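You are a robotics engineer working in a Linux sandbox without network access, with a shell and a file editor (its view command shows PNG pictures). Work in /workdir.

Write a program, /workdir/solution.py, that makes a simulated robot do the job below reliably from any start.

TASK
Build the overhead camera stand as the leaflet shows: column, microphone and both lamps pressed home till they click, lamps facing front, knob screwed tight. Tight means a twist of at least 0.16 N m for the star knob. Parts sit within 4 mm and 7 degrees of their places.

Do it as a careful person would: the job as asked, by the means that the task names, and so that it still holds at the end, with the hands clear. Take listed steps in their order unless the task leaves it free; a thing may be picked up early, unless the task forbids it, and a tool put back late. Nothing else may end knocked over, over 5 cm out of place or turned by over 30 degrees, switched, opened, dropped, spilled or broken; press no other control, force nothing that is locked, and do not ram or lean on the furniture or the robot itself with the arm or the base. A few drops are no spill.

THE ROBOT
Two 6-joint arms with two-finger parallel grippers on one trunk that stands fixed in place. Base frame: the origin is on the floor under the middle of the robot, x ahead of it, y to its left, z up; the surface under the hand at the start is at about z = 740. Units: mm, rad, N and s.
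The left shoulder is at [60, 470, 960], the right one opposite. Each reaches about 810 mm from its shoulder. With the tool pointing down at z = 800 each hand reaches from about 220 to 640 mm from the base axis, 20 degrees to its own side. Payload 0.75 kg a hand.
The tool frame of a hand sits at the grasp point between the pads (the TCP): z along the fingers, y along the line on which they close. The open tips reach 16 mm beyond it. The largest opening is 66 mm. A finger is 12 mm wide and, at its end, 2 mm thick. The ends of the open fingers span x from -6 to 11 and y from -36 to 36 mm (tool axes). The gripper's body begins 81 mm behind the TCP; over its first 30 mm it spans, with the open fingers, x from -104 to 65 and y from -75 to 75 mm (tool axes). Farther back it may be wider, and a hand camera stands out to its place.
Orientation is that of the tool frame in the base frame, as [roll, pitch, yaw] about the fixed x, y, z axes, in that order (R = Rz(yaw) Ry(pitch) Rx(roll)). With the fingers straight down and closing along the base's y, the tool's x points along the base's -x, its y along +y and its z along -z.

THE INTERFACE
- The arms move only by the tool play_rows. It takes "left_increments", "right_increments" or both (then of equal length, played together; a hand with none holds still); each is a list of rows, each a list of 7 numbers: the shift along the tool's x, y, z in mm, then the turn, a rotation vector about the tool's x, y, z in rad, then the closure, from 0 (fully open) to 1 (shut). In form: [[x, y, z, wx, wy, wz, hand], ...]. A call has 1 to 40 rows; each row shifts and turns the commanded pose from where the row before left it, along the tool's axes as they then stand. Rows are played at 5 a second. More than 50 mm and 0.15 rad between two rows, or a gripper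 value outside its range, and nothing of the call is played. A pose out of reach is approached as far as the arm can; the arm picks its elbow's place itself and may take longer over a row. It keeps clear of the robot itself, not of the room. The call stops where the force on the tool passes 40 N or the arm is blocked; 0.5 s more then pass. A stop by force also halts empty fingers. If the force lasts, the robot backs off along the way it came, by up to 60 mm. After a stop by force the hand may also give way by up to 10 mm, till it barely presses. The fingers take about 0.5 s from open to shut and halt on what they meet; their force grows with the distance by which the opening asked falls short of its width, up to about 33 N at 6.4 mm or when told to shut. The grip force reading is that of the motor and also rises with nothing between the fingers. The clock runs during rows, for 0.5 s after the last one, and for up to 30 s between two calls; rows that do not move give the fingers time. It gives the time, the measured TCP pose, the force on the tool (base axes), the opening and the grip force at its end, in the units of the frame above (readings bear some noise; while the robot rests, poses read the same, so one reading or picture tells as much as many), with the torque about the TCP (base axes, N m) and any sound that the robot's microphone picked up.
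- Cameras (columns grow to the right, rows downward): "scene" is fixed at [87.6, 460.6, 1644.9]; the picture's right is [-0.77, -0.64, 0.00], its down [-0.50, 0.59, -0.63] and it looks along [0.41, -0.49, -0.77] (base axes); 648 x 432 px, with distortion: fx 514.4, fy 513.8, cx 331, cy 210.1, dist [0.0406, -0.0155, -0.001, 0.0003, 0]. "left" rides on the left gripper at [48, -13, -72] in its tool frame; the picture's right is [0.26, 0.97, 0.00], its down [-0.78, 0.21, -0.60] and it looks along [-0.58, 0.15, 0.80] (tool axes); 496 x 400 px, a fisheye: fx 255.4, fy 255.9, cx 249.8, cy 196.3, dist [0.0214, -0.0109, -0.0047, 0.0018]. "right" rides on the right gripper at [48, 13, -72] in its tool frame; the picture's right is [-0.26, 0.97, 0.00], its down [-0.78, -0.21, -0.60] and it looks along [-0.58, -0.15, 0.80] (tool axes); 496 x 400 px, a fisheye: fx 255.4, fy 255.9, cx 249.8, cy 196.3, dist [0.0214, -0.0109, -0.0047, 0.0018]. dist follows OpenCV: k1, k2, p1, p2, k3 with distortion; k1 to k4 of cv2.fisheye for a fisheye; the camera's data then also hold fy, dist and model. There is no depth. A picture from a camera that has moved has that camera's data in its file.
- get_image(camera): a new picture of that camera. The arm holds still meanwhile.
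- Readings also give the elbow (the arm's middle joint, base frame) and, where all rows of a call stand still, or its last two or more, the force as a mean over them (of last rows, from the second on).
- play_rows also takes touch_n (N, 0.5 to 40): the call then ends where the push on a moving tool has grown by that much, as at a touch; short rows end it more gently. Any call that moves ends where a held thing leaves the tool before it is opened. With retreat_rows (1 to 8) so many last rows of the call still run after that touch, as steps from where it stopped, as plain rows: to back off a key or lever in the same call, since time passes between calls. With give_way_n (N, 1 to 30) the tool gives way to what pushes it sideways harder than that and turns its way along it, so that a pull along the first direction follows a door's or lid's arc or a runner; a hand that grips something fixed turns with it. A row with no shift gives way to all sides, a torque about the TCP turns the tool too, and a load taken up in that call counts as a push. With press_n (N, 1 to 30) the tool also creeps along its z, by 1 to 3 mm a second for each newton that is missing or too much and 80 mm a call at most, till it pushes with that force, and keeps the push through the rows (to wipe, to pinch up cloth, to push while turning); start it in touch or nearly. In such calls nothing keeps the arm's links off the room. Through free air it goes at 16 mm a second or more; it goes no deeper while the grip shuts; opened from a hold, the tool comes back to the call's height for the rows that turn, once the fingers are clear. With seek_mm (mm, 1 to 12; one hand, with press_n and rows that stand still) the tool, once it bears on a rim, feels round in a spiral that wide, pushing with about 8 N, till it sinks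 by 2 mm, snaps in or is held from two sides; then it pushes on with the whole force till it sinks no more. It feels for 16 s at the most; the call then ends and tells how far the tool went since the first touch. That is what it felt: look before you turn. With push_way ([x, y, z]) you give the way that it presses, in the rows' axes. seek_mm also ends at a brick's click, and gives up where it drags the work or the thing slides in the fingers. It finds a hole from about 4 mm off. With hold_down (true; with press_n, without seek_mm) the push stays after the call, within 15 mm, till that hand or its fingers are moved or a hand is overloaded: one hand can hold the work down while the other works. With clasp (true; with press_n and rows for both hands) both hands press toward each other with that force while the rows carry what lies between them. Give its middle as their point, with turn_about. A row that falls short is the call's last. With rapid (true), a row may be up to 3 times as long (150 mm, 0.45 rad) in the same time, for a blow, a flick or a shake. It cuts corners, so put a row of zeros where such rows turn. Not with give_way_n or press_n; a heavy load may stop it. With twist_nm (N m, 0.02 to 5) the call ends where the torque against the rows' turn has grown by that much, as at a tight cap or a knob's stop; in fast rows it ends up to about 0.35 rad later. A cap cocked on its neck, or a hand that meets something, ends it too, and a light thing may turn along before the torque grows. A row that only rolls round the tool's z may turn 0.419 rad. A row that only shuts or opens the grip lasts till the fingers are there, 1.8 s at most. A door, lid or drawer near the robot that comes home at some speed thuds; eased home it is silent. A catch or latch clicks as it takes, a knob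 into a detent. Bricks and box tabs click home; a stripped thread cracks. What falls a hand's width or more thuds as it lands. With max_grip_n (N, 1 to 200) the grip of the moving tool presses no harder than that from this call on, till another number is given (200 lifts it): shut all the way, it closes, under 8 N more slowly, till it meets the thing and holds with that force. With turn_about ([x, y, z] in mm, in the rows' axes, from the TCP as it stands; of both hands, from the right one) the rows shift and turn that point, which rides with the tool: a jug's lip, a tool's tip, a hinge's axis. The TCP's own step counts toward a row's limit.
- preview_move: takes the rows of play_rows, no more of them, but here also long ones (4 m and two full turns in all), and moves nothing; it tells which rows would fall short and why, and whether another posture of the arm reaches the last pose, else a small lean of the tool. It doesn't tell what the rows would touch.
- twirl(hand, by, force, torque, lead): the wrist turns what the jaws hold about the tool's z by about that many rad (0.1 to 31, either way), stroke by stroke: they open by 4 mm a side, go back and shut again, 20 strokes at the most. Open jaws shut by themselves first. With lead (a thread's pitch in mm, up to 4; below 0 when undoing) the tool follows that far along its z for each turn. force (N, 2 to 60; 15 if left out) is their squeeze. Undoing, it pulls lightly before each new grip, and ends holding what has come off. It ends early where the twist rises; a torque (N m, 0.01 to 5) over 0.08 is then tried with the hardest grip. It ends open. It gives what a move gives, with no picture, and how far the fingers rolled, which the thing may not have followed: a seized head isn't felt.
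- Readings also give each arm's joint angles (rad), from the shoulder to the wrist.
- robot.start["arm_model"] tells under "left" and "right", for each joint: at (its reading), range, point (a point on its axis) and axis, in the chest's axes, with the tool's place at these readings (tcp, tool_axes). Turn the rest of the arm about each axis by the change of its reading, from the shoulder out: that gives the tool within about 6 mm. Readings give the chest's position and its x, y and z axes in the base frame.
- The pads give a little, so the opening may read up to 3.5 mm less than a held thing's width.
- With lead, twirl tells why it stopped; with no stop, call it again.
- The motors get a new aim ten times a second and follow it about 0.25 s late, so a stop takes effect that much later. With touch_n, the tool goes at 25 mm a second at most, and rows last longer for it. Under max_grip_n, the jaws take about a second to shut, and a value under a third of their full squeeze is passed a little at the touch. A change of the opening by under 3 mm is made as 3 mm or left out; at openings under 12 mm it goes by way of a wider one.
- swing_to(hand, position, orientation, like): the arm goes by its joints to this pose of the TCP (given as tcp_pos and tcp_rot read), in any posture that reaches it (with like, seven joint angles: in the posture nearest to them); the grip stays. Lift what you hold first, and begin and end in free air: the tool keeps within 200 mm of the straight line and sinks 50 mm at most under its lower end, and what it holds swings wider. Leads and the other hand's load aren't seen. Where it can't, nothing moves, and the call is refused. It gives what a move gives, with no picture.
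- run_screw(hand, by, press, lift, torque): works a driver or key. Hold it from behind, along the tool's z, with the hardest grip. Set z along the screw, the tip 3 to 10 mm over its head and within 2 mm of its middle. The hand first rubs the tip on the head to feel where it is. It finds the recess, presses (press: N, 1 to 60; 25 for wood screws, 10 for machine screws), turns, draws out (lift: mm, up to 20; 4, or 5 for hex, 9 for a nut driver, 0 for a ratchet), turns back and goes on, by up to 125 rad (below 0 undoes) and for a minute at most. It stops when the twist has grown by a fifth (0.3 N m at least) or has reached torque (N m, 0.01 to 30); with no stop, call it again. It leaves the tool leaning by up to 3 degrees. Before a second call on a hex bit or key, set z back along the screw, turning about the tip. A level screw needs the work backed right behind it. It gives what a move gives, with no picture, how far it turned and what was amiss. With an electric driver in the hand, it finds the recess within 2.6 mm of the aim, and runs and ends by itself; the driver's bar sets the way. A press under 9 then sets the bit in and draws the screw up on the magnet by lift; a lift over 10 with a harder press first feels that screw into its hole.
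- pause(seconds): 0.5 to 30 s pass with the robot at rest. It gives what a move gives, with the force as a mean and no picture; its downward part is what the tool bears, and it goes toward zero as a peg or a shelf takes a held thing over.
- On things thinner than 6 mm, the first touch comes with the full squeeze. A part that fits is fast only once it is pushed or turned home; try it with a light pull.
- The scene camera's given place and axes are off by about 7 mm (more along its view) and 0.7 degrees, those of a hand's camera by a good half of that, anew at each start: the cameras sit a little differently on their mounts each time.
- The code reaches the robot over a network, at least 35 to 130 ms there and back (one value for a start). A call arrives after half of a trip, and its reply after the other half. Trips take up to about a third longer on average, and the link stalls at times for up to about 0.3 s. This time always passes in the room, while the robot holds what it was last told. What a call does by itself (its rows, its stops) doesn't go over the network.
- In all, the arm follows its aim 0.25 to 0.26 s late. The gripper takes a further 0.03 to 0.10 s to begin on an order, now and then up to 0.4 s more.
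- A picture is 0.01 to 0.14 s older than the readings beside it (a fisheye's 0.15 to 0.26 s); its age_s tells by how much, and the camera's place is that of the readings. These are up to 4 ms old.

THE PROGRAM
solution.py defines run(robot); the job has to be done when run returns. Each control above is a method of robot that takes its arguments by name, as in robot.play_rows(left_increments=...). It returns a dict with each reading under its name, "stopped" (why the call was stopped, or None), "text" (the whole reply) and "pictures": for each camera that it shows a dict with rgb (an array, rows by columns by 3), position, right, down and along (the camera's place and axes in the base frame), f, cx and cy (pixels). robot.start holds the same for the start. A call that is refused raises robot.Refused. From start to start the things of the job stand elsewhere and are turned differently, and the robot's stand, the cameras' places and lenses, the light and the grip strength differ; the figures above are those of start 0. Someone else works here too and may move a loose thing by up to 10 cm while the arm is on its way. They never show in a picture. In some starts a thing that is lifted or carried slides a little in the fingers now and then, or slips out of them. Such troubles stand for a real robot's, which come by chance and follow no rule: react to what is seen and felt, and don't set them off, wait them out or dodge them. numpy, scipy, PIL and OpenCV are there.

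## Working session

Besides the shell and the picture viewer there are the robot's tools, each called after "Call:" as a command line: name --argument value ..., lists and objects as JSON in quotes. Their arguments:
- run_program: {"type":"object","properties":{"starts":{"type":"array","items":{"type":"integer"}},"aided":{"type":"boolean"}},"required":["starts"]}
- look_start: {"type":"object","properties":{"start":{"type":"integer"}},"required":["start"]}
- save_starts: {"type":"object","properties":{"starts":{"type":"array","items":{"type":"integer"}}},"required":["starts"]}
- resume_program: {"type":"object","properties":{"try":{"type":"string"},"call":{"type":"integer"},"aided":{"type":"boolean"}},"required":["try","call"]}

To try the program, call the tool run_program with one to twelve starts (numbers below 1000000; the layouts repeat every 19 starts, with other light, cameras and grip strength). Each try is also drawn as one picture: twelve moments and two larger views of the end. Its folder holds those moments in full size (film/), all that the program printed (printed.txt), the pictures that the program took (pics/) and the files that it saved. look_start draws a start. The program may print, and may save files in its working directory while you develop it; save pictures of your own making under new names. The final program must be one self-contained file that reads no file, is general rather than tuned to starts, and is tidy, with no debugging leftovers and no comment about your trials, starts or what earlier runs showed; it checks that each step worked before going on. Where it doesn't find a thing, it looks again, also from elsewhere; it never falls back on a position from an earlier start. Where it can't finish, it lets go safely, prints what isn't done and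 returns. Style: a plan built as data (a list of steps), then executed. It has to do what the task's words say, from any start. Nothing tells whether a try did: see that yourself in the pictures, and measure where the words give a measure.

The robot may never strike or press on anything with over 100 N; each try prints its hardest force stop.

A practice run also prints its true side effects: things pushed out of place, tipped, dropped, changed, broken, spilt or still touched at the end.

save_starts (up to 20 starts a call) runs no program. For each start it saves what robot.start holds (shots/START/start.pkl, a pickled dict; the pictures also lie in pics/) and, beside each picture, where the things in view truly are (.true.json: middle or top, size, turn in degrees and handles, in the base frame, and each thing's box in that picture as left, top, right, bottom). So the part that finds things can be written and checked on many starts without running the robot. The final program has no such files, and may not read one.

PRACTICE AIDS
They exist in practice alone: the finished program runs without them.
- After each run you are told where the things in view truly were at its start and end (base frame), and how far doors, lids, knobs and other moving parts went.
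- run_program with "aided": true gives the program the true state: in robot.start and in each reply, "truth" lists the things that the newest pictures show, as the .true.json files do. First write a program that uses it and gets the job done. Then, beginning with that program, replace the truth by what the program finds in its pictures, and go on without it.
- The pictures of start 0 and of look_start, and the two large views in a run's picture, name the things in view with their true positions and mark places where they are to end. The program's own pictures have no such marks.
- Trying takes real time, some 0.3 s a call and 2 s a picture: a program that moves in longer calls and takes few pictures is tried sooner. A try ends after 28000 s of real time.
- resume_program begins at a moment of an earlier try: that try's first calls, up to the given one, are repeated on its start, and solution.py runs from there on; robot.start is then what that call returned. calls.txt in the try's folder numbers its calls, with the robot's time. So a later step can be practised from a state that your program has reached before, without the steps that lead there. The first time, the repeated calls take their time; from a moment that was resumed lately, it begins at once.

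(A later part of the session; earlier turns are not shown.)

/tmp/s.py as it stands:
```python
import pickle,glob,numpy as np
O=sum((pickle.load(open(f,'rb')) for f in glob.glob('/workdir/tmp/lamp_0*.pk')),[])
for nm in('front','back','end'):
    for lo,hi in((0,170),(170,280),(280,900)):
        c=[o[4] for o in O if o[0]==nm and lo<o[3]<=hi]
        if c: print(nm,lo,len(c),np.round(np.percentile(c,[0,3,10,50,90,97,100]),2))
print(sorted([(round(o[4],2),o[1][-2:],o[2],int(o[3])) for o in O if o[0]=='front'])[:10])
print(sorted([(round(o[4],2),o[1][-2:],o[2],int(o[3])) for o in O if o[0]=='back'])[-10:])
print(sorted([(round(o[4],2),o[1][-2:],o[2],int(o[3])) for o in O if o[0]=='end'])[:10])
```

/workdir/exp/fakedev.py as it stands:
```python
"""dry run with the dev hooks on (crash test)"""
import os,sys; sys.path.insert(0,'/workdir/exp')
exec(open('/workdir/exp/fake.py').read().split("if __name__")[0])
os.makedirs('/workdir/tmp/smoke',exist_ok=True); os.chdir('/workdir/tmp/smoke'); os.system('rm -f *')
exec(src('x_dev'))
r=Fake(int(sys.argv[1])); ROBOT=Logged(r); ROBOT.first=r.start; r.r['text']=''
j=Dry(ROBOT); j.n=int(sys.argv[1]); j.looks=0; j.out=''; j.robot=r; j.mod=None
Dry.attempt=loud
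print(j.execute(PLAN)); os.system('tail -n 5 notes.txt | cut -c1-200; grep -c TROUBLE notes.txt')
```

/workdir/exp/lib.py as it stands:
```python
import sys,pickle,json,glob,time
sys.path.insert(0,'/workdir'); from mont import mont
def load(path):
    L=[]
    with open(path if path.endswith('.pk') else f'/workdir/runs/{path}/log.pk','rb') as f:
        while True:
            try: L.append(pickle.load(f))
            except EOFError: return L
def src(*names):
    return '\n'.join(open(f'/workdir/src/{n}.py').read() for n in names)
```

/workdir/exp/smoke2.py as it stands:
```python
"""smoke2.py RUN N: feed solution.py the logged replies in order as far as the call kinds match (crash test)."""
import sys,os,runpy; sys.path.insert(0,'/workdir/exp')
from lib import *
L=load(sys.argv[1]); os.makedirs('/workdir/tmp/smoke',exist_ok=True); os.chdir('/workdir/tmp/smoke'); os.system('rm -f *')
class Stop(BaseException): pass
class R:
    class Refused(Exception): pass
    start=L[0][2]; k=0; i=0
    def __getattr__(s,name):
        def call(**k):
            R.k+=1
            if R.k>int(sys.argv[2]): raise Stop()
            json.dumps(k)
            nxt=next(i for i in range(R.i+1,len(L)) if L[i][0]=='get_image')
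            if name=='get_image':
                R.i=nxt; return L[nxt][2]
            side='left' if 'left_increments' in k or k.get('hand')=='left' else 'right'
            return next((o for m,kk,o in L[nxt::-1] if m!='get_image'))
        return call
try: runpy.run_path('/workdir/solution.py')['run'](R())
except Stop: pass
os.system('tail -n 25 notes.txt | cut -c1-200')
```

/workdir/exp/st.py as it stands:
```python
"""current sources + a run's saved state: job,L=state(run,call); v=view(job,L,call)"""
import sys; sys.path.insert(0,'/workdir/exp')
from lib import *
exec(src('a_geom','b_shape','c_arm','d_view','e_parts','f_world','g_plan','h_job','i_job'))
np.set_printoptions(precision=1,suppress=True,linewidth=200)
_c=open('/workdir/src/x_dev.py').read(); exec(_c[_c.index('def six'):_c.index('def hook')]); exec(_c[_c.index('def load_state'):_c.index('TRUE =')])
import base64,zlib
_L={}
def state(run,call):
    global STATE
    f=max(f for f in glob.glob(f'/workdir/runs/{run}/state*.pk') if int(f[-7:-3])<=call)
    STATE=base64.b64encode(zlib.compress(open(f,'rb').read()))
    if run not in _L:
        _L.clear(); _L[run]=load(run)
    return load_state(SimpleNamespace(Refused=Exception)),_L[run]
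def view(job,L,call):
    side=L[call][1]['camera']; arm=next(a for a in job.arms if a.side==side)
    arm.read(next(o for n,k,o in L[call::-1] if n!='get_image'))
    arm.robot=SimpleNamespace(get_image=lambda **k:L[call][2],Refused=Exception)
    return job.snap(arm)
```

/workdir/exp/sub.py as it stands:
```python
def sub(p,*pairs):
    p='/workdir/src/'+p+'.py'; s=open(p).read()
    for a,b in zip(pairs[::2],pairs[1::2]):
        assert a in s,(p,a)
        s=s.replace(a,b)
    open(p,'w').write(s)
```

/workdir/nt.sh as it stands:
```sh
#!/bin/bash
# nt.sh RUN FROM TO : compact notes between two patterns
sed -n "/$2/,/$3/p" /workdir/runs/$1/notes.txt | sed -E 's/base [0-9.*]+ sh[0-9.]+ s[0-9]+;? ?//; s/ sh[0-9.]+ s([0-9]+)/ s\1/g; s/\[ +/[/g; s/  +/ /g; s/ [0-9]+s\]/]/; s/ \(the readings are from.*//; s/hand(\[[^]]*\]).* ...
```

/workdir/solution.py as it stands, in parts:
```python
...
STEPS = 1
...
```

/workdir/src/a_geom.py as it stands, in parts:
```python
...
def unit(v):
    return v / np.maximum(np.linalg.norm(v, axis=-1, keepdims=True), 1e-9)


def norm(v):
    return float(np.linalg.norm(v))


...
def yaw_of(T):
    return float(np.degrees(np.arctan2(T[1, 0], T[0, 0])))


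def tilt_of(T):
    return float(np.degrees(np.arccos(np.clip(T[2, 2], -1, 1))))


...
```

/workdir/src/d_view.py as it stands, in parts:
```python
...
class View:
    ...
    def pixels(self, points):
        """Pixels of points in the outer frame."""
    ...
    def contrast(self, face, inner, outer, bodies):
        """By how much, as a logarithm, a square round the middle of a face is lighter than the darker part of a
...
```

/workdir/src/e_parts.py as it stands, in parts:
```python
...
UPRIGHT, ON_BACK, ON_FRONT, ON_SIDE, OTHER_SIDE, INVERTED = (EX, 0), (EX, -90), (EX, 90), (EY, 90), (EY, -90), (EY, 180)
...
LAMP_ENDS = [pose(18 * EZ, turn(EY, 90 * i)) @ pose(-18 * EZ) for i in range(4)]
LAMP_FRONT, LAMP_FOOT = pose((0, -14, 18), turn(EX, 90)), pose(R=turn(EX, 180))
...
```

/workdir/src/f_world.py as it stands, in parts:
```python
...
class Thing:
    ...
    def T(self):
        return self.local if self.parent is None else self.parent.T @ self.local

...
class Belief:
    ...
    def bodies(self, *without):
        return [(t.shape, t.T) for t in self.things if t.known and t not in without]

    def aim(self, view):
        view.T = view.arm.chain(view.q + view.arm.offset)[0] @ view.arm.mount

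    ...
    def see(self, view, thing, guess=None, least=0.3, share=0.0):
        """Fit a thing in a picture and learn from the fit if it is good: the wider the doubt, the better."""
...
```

```bash
cd /workdir; ./nt.sh 018_start47 'do_press' 'zzzz' 150 | grep -v "stir short\|rise short\|work_in short" | awk 'NR<46 || /TROUBLE|took|==|SEARCH|set_down|snap/' | head -90
```

```text
[0] == do_press right lamp cpu 2
[2] look r stand 0.75; right lamp 0.83*0.94 s2
[5] look r stand 0.73; right lamp 0.78*0.91 s1
[5] SEARCH right lamp
[7] look r stand 0.83
[9] look r stand 0.92
[9] choose right lamp 0.62 [470.5 -80.3 739.8] t0.5 y164.0
[11] look r stand 0.98
[13] look r stand 0.80
[13] choose right lamp 0.53 [470.8 -81.2 740.5] t1.0 y-15.3
[13] TROUBLE the right lamp cannot be gripped 
[13] == recover cpu 15
[13] == do_press right lamp cpu 15
[15] look r stand 0.74; right lamp 0.79*0.93 s1
[17] look r stand 0.91; right lamp 0.91*0.72 s1
[20] look r stand 0.70; right lamp 0.80*0.91 s1
[22] look r stand 0.76; right lamp 0.75*0.94 s1
[25] look r stand 0.66; right lamp 0.74*0.92 s1
[27] took right lamp right cost 0.5 w36 c[0 0 18] open52 lean 8/9 read w34.8 [470.7 -81.5 740.6] t1.4 y-15.6
[28] do_fit short [1.1 -0.2 2.6] F [-0.4 -0.5 -2.8]
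[29] look r stand 0.73; right lamp 0.67*0.95 s1 h[4.6 -0.3 10.3]
[31] look r stand 0.84; right lamp 0.64*0.94 s0 miss[0.7 -3. 18.5] t0.7 y0.3 ERR[-0.7 -1.2 1.2] tt90/0 h[4.7 -0.3 10.3]; lamp bar 0.87*0.87 s1
[33] look r stand 0.85; right lamp 0.73*0.86 s0 miss[1.2 -1.8 14.1] t3.5 y0.1 ERR[-0.2 -2.2 1.7] tt90/0 h[5.8 -0.6 8.7]; lamp bar 0.87*0.89 s0
[35] look r stand 0.87; right lamp 0.68*0.86 s0 miss[-0.1 -0.5 12.5] t0.1 y-0.1 ERR[0.6 -1.8 2.1] tt90/0 h[5.9 -0.6 8.7]; lamp bar 0.88*0.89 s1
[40] look r stand 0.79; right lamp 0.70*0.86 s0 miss[-1.2 1.1 8.5] t0.7 y0.1 ERR[0.9 -2.4 2.5] tt90/2 h[5.8 -0.6 8.7]; lamp bar 0.76*0.85 s2
[43] look r stand 0.87; right lamp 0.70*0.86 s0 miss[0.8 0.3 11.9] t0.4 y-0.2 ERR[-0.3 -1.9 2. ] tt90/0 h[5.9 -0.6 8.6]; lamp bar 0.86*0.88 s1
[48] look r stand 0.81; right lamp 0.72*0.87 s0 miss[-0.4 0.8 9.1] t1.0 y0.1 ERR[0.7 -1.9 2.5] tt89/2 h[5.9 -0.7 8.6]; lamp bar 0.77*0.85 s2
[51] look r stand 0.86; right lamp 0.68*0.86 s0 miss[3.1 -0.5 11.4] t0.2 y-0.3 ERR[0.1 -1.9 2.2] tt89/0 h[5.9 -0.6 8.5]; lamp bar 0.86*0.86 s2
[56] look r stand 0.82; right lamp 0.70*0.86 s0 miss[1.8 0.9 9.3] t0.8 y0.3 ERR[1. -1.9 2.4] tt89/2 h[5.9 -0.6 8.5]; lamp bar 0.79*0.86 s2
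[59] look r stand 0.85; right lamp 0.70*0.87 s0 miss[-1.5 -0.4 13.5] t0.4 y-0.4 ERR[-0.3 -2.5 2.2] tt89/0 h[5.9 -0.7 8.5]; lamp bar 0.86*0.89 s2
[64] look r stand 0.83; right lamp 0.71*0.87 s0 miss[-2.2 1.3 9.4] t0.7 y0.4 ERR[1.1 -2.1 2.4] tt89/2 h[5.9 -0.7 8.5]; lamp bar 0.81*0.86 s2
[67] look r stand 0.85; right lamp 0.72*0.87 s0 miss[-0.2 1.9 11.7] t0.6 y-0.4 ERR[0.2 -2.3 2.2] tt89/0 h[5.9 -0.6 8.5]; lamp bar 0.85*0.88 s2
[72] look r stand 0.82; right lamp 0.68*0.87 s0 miss[-0.7 4. 9.5] t0.8 y0.3 ERR[0.8 -2.6 2.4] tt89/2 h[5.9 -0.7 8.4]; lamp bar 0.80*0.85 s2
[75] look r stand 0.83; right lamp 0.69*0.87 s0 miss[1.2 -0.5 11.6] t0.4 y0.7 ERR[1.3 -1.8 1.8] tt89/0 h[5.9 -0.6 8.4]; lamp bar 0.83*0.86 s2
[80] look r stand 0.83; right lamp 0.69*0.87 s0 miss[0.1 -0.3 9.6] t0.4 y0.3 ERR[0.5 -3.5 1.3] tt88/2 h[5.9 -0.6 8.4]; lamp bar 0.84*0.84 s1
[83] look r stand 0.83; right lamp 0.68*0.87 s0 miss[2.9 2.6 14.1] t0.2 y-0.5 ERR[0.6 -3.4 2.6] tt88/2 h[5.9 -0.6 8.3]; lamp bar 0.87*0.86 s2
[88] look r stand 0.83; right lamp 0.69*0.86 s0 miss[3.6 3.4 10. ] t0.2 y-0.1 ERR[0.4 -2.6 2.1] tt88/2 h[6. -0.7 8.3]; lamp bar 0.85*0.90 s1
[91] look r stand 0.79; right lamp 0.75*0.86 s0 miss[-0.7 -1.9 12.2] t0.8 y-0.5 ERR[-0.2 -2.4 2.1] tt88/0 h[6. -0.7 8.3]; lamp bar 0.84*0.87 s2
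[93] look r stand 0.83; right lamp 0.69*0.86 s0 miss[-2.7 -2.5 11.9] t0.5 y0.3 ERR[0.6 -2.8 2.2] tt88/0 h[6. -0.7 8.2]; lamp bar 0.86*0.89 s1
[98] look r stand 0.80; right lamp 0.70*0.87 s0 miss[-3.1 -2.5 9.8] t1.0 y0.1 ERR[1. -3.1 1.5] tt89/2 h[6. -0.7 8.2]; lamp bar 0.80*0.84 s2
[101] look r stand 0.83; right lamp 0.69*0.86 s0 miss[2.4 -4.8 12. ] t0.5 y-0.1 ERR[0.5 -2.4 2.1] tt88/0 h[6. -0.6 8.2]; lamp bar 0.85*0.86 s2
[106] look r stand 0.81; right lamp 0.70*0.86 s0 miss[3.4 -2.7 9.9] t0.3 y-0.6 ERR[0.6 -2.5 2.4] tt88/2 h[6. -0.7 8.2]; lamp bar 0.81*0.87 s2
[109] look r stand 0.84; right lamp 0.69*0.86 s0 miss[-3.8 2.5 14.1] t0.1 y-0.2 ERR[1. -2.8 2.5] tt88/2 h[6. -0.6 8.2]; lamp bar 0.87*0.87 s1
[114] look r stand 0.85; right lamp 0.69*0.86 s0 miss[-2.9 4.3 10.3] t0.4 y0.1 ERR[1. -3.1 2.3] tt88/2 h[5.9 -0.6 8.2]; lamp bar 0.86*0.87 s1
[117] look r stand 0.78; right lamp 0.68*0.87 s0 miss[0.6 -0.1 19.4] t0.5 y-0.3 ERR[0.4 -2.2 1.9] tt88/0 h[5.9 -0.6 8.2]; lamp bar 0.81*0.87 s2
[197] TROUBLE the right lamp would not go in 
[197] == recover cpu 46
[200] set_down short [-1.4 0.7 -5.4] F [-6.1 -0.6 9.7] miss [361.1 126.9 -72.7]
[205] == do_press right lamp cpu 48
[218] took right lamp right cost 5.1 w28 c[0 0 18] open44 lean 40/52 read w27.0 [462.3 -478.5 758.8] t90.4 y13.7
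[223] set_down short [-0.7 0.4 -2.3] F [-3.5 0.1 6.4] miss [378.7 129.4 -56.5]
[235] took right lamp right cost 5.0 w28 c[0 0 18] open44 lean 40/52 read w27.0 [463. -479. 758.6] t90.6 y92.7
[257] < play_rows heard: snap
[261] == park cpu 55
[262] == park cpu 55
```

```bash
cd /workdir/exp; cat > /tmp/p.py <<'E'
from st import *
job,L=state('018_start47',13)
p=job.parts['right lamp']; faces=[p.T@e@LAMP_FOOT for e in LAMP_ENDS]; print([f[:3,2].round(2).tolist() for f in faces])
ims=[]
for c in (15,17,20):
    v=view(job,L,c); job.see(v,p); job.aim(v)
    print(c,[round(v.contrast(f,2.5,(11,9),job.bodies(p)),2) for f in faces],unit(v.T[:3,3]-p.middle).round(2).tolist(),p.T[:3,3],yaw_of(p.T))
    u=v.pixels(p.middle); im=cv2.resize(cv2.getRectSubPix(v.rgb,(120,120),(float(u[0]),float(u[1]))),(480,480))[...,::-1].copy()
    for k,f in enumerate(faces): cv2.putText(im,str(k),tuple(int(x) for x in (v.pixels(f[:3,3])-u+60)*4),0,0.6,(0,0,255))
    ims.append(im)
cv2.imwrite('/workdir/tmp/m.jpg',np.hstack(ims))
E
PYTHONPATH=$PYTHONPATH:. python3 /tmp/p.py
```

```text
[[0.01, -0.02, -1.0], [-0.96, 0.26, -0.01], [-0.01, 0.02, 1.0], [0.96, -0.26, 0.01]]
15 [nan, 0.07, 0.02, nan] [-0.66, -0.28, 0.7] [470.8 -81.4 740.6] -15.35747784539961
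17 [nan, nan, 0.04, nan] [0.12, -0.03, 0.99] [470.8 -81.4 740.6] -15.396511037160009
20 [nan, nan, 0.02, nan] [0.12, -0.82, 0.56] [470.8 -81.4 740.6] -15.413800473041356
```

View /workdir/tmp/m.jpg

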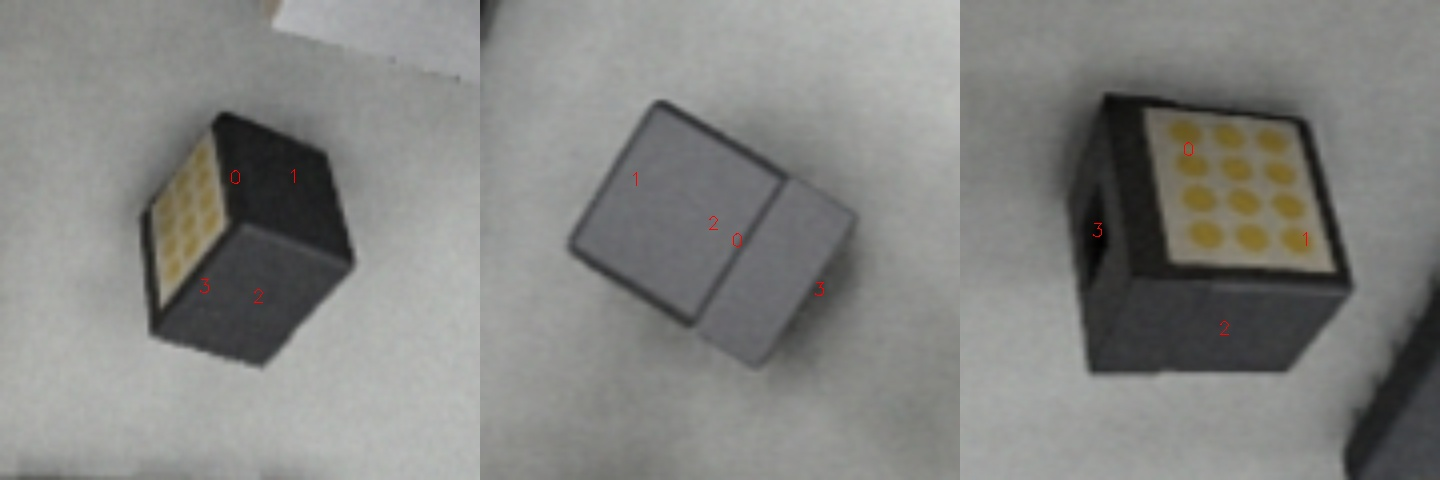

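```bash
cd /workdir/exp; cat > /tmp/e.py <<'E'
from sub import sub
sub('d_view',"max(0.3, norm(sight) / 750)","max(0.18, norm(sight) / 850)")
sub('e_parts',"'lamp': (1, [UPRIGHT, ON_BACK, ON_FRONT]),","'lamp': (1, [UPRIGHT, ON_BACK, ON_FRONT, ON_SIDE, OTHER_SIDE]),")
sub('g_plan',"""partly = 30 + tilt_of(rest) / 10 if tilt_of(rest) < tilt_of(part.T) - 30 else np.inf""",
"""partly = 30 + tilt_of(rest) / 10 if tilt_of(part.T) > max(30, tilt_of(rest) - 10) else np.inf""",
'''failing that, one that
        brings it nearer to upright; or None."""''','''failing that, one that
        leaves a fallen part as near to upright as may be; or None."""''')
E
PYTHONPATH=$PYTHONPATH:. python3 /tmp/e.py; PYTHONPATH=$PYTHONPATH:. python3 /tmp/p.py; rm ../tmp/lamp_*.pk; (OMP_NUM_THREADS=1 timeout 560 python3 bench_lamp.py 017_start43 017_start44 017_start45 017_start46 017_start47 017_start48 016_start3 016_start6 016_start12 & OMP_NUM_THREADS=1 timeout 560 python3 bench_lamp.py 017_start49 017_start50 017_start51 017_start52 017_start53 017_start54 016_start30 016_start32 016_start42; wait); python3 /tmp/s.py
```

```text
[[0.01, -0.02, -1.0], [-0.96, 0.26, -0.01], [-0.01, 0.02, 1.0], [0.96, -0.26, 0.01]]
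15 [nan, 0.07, 0.02, nan] [-0.66, -0.28, 0.7] [470.8 -81.4 740.6] -15.35747784539961
17 [nan, nan, 0.04, nan] [0.12, -0.03, 0.99] [470.8 -81.4 740.6] -15.396511037160009
20 [nan, nan, 0.02, -1.13] [0.12, -0.82, 0.56] [470.8 -81.4 740.6] -15.413800473041356
front 0 204 [0.71 0.76 0.82 1.09 1.38 1.6  1.84]
front 170 56 [0.56 0.57 0.76 0.96 1.16 1.33 1.34]
front 280 36 [-0.05  0.53  0.62  0.81  1.06  1.07  1.14]
back 0 27 [-0.19 -0.12 -0.08  0.03  0.21  0.22  0.22]
back 170 4 [-0.01 -0.01 -0.01 -0.    0.06  0.08  0.08]
back 280 3 [-0.06 -0.06 -0.05 -0.05  0.02  0.03  0.04]
end 0 375 [-0.04 -0.01  0.    0.04  0.15  0.22  0.33]
end 170 316 [-1.39 -0.01  0.    0.03  0.1   0.12  0.26]
end 280 498 [-0.04 -0.01  0.    0.04  0.15  0.24  0.98]
[(-0.05, '48', 169, 283), (0.53, '43', 20, 329), (0.56, '42', 178, 245), (0.56, '52', 217, 266), (0.57, '42', 180, 238), (0.61, '32', 20, 314), (0.61, '44', 20, 330), (0.63, '51', 20, 312), (0.64, '51', 20, 325), (0.65, 't3', 188, 227)]
[(0.06, '43', 214, 139), (0.07, '53', 151, 132), (0.07, '53', 154, 113), (0.08, '47', 245, 232), (0.17, '32', 138, 132), (0.18, '32', 142, 136), (0.21, '50', 137, 133), (0.22, '49', 137, 152), (0.22, '49', 140, 132), (0.22, '49', 144, 136)]
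[(-1.39, '47', 243, 188), (-0.05, '47', 245, 190), (-0.04, '32', 243, 158), (-0.04, 't6', 63, 447), (-0.03, '32', 191, 138), (-0.03, '45', 114, 415), (-0.03, '45', 168, 136), (-0.03, '46', 182, 130), (-0.03, '47', 164, 141), (-0.03, '54', 198, 134)]
```

```bash
cd /workdir && ls && wc -l src/*
```

```text
__pycache__
build.sh
dev.sh
exp
mont.py
nt.sh
pics
runs
shots
solution.py
src
start0
tmp
vers
    97 src/a_geom.py
   216 src/b_shape.py
   222 src/c_arm.py
   317 src/d_view.py
    31 src/e1.py
    23 src/e2.py
   176 src/e_parts.py
   289 src/f_world.py
   252 src/g_plan.py
   323 src/h_job.py
   406 src/i_job.py
   195 src/x_dev.py
     7 src/y_state.py
    35 src/z_exp.py
  2589 total
```

```bash
cd /workdir && cat dev.sh build.sh nt.sh && ./dev.sh && cd exp && (time OMP_NUM_THREADS=1 python3 fake.py 0 10 2>&1 | tail -20)
```

```text
#!/bin/bash
cd /workdir; ./build.sh solution.py a_geom b_shape c_arm d_view e_parts f_world g_plan h_job i_job x_dev "$@"; mkdir -p vers; cp solution.py vers/$(printf %03d $((10#$(ls runs | tail -1 | cut -c1-3)+1))).py
#!/bin/bash
# build.sh OUT parts...
out=$1; shift; cd /workdir; for p in "$@"; do cat src/$p.py; done > $out; python3 -m py_compile $out && wc -l $out
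#!/bin/bash
# nt.sh RUN FROM TO : compact notes between two patterns
sed -n "/$2/,/$3/p" /workdir/runs/$1/notes.txt | sed -E 's/base [0-9.*]+ sh[0-9.]+ s[0-9]+;? ?//; s/ sh[0-9.]+ s([0-9]+)/ s\1/g; s/\[ +/[/g; s/  +/ /g; s/ [0-9]+s\]/]/; s/ \(the readings are from.*//; s/hand(\[[^]]*\]).*/h\1/' | cut -c1-${4:-190}
2493 solution.py
0 68s r2840 c334 l113  [531. -23.] ba:L4(40,40) ba:R3(24,24) ba:R3(8,8)->[347.6 -36.8] c0.0 y-87 ba:R0(0,0) co:L1(16,16) shsp:L3(16,16)f30 laba:L2(16,16)w36f18 lela:L0(0,0) rila:L3(16,16)DETOUR rila:R2(32,32) losp:L1(16,16) bo:R1(0,0)w36 kn:R0(0,0) co:R1(8,8) mi:R0(0,0)w22 ca:R1(0,0)f6
10 22s r2853 c329 l108  [548. -14.] ba:R5(40,40) ba:L2(32,32) ba:L1(8,8)->[375.6  57.6] c0.7 y-91 ba:R0(16,16) co:L1(16,16) shsp:L4(32,32)f6 laba:L1(0,0)w31f12 lela:L0(0,0) rila:L1(16,16) losp:L1(16,16) bo:R2(32,32)w31 kn:R1(24,24) co:R5(-32,58) mi:R6(-24,61)w22 ca:R1(16,16)f6
real	1m30.865s
user	1m30.582s
sys	0m0.259s
```

```bash
cd /workdir/exp && (time OMP_NUM_THREADS=1 timeout 500 python3 fakedev.py 5 2>&1 | tail -8 | cut -c1-300) ; (time OMP_NUM_THREADS=1 timeout 200 python3 smoke2.py 017_start43 26 2>&1 | tail -8 | cut -c1-300); nproc
```

```text
[316 0s]    < play_rows 
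[317 0s]    < play_rows 
[318 0s]    < play_rows 
[319 0s]    < play_rows 
[320 0s]    < play_rows 
0
[]
[22 46s]   choose long spacer 0.56 [547.6 237.2 757.5] t0.6 y-90.0
[22 46s]   choose microphone 0.0 
[22 46s]   choose battery 0.66 [ 514.7 -429.6  738.8] t0.5 y68.4
[22 46s]   choose counterweight 0.76 [ 508.1 -315.1  757.7] t0.6 y5.5
[22 46s]   choose microphone 0.61 [ 443.4 -350.8  764.9] t84.8 y-162.0
[22 46s] offsets [ 4.  -4.3  2.9  7.2 21.1 16.9] [ 4.4 -3.9  3.7  3.8 -8.6 54.5] [ 0.1  1.8 -2. ] [ 4.3  0.8 -7.9] leaflet [562.7  42.5]
[22 46s] == new base cpu 7
[25 64s] look r stand 0.84; base 0.84*0.99 s3
2
real	0m26.376s
user	0m25.707s
sys	0m0.615s

real	0m9.283s
user	0m8.970s
sys	0m0.289s
```

```bash
cd /workdir && ./dev.sh && grep -c "load_state\|STEPS" solution.py; ls vers | tail -2
```

```text
2493 solution.py
3
018.py
019.py
```

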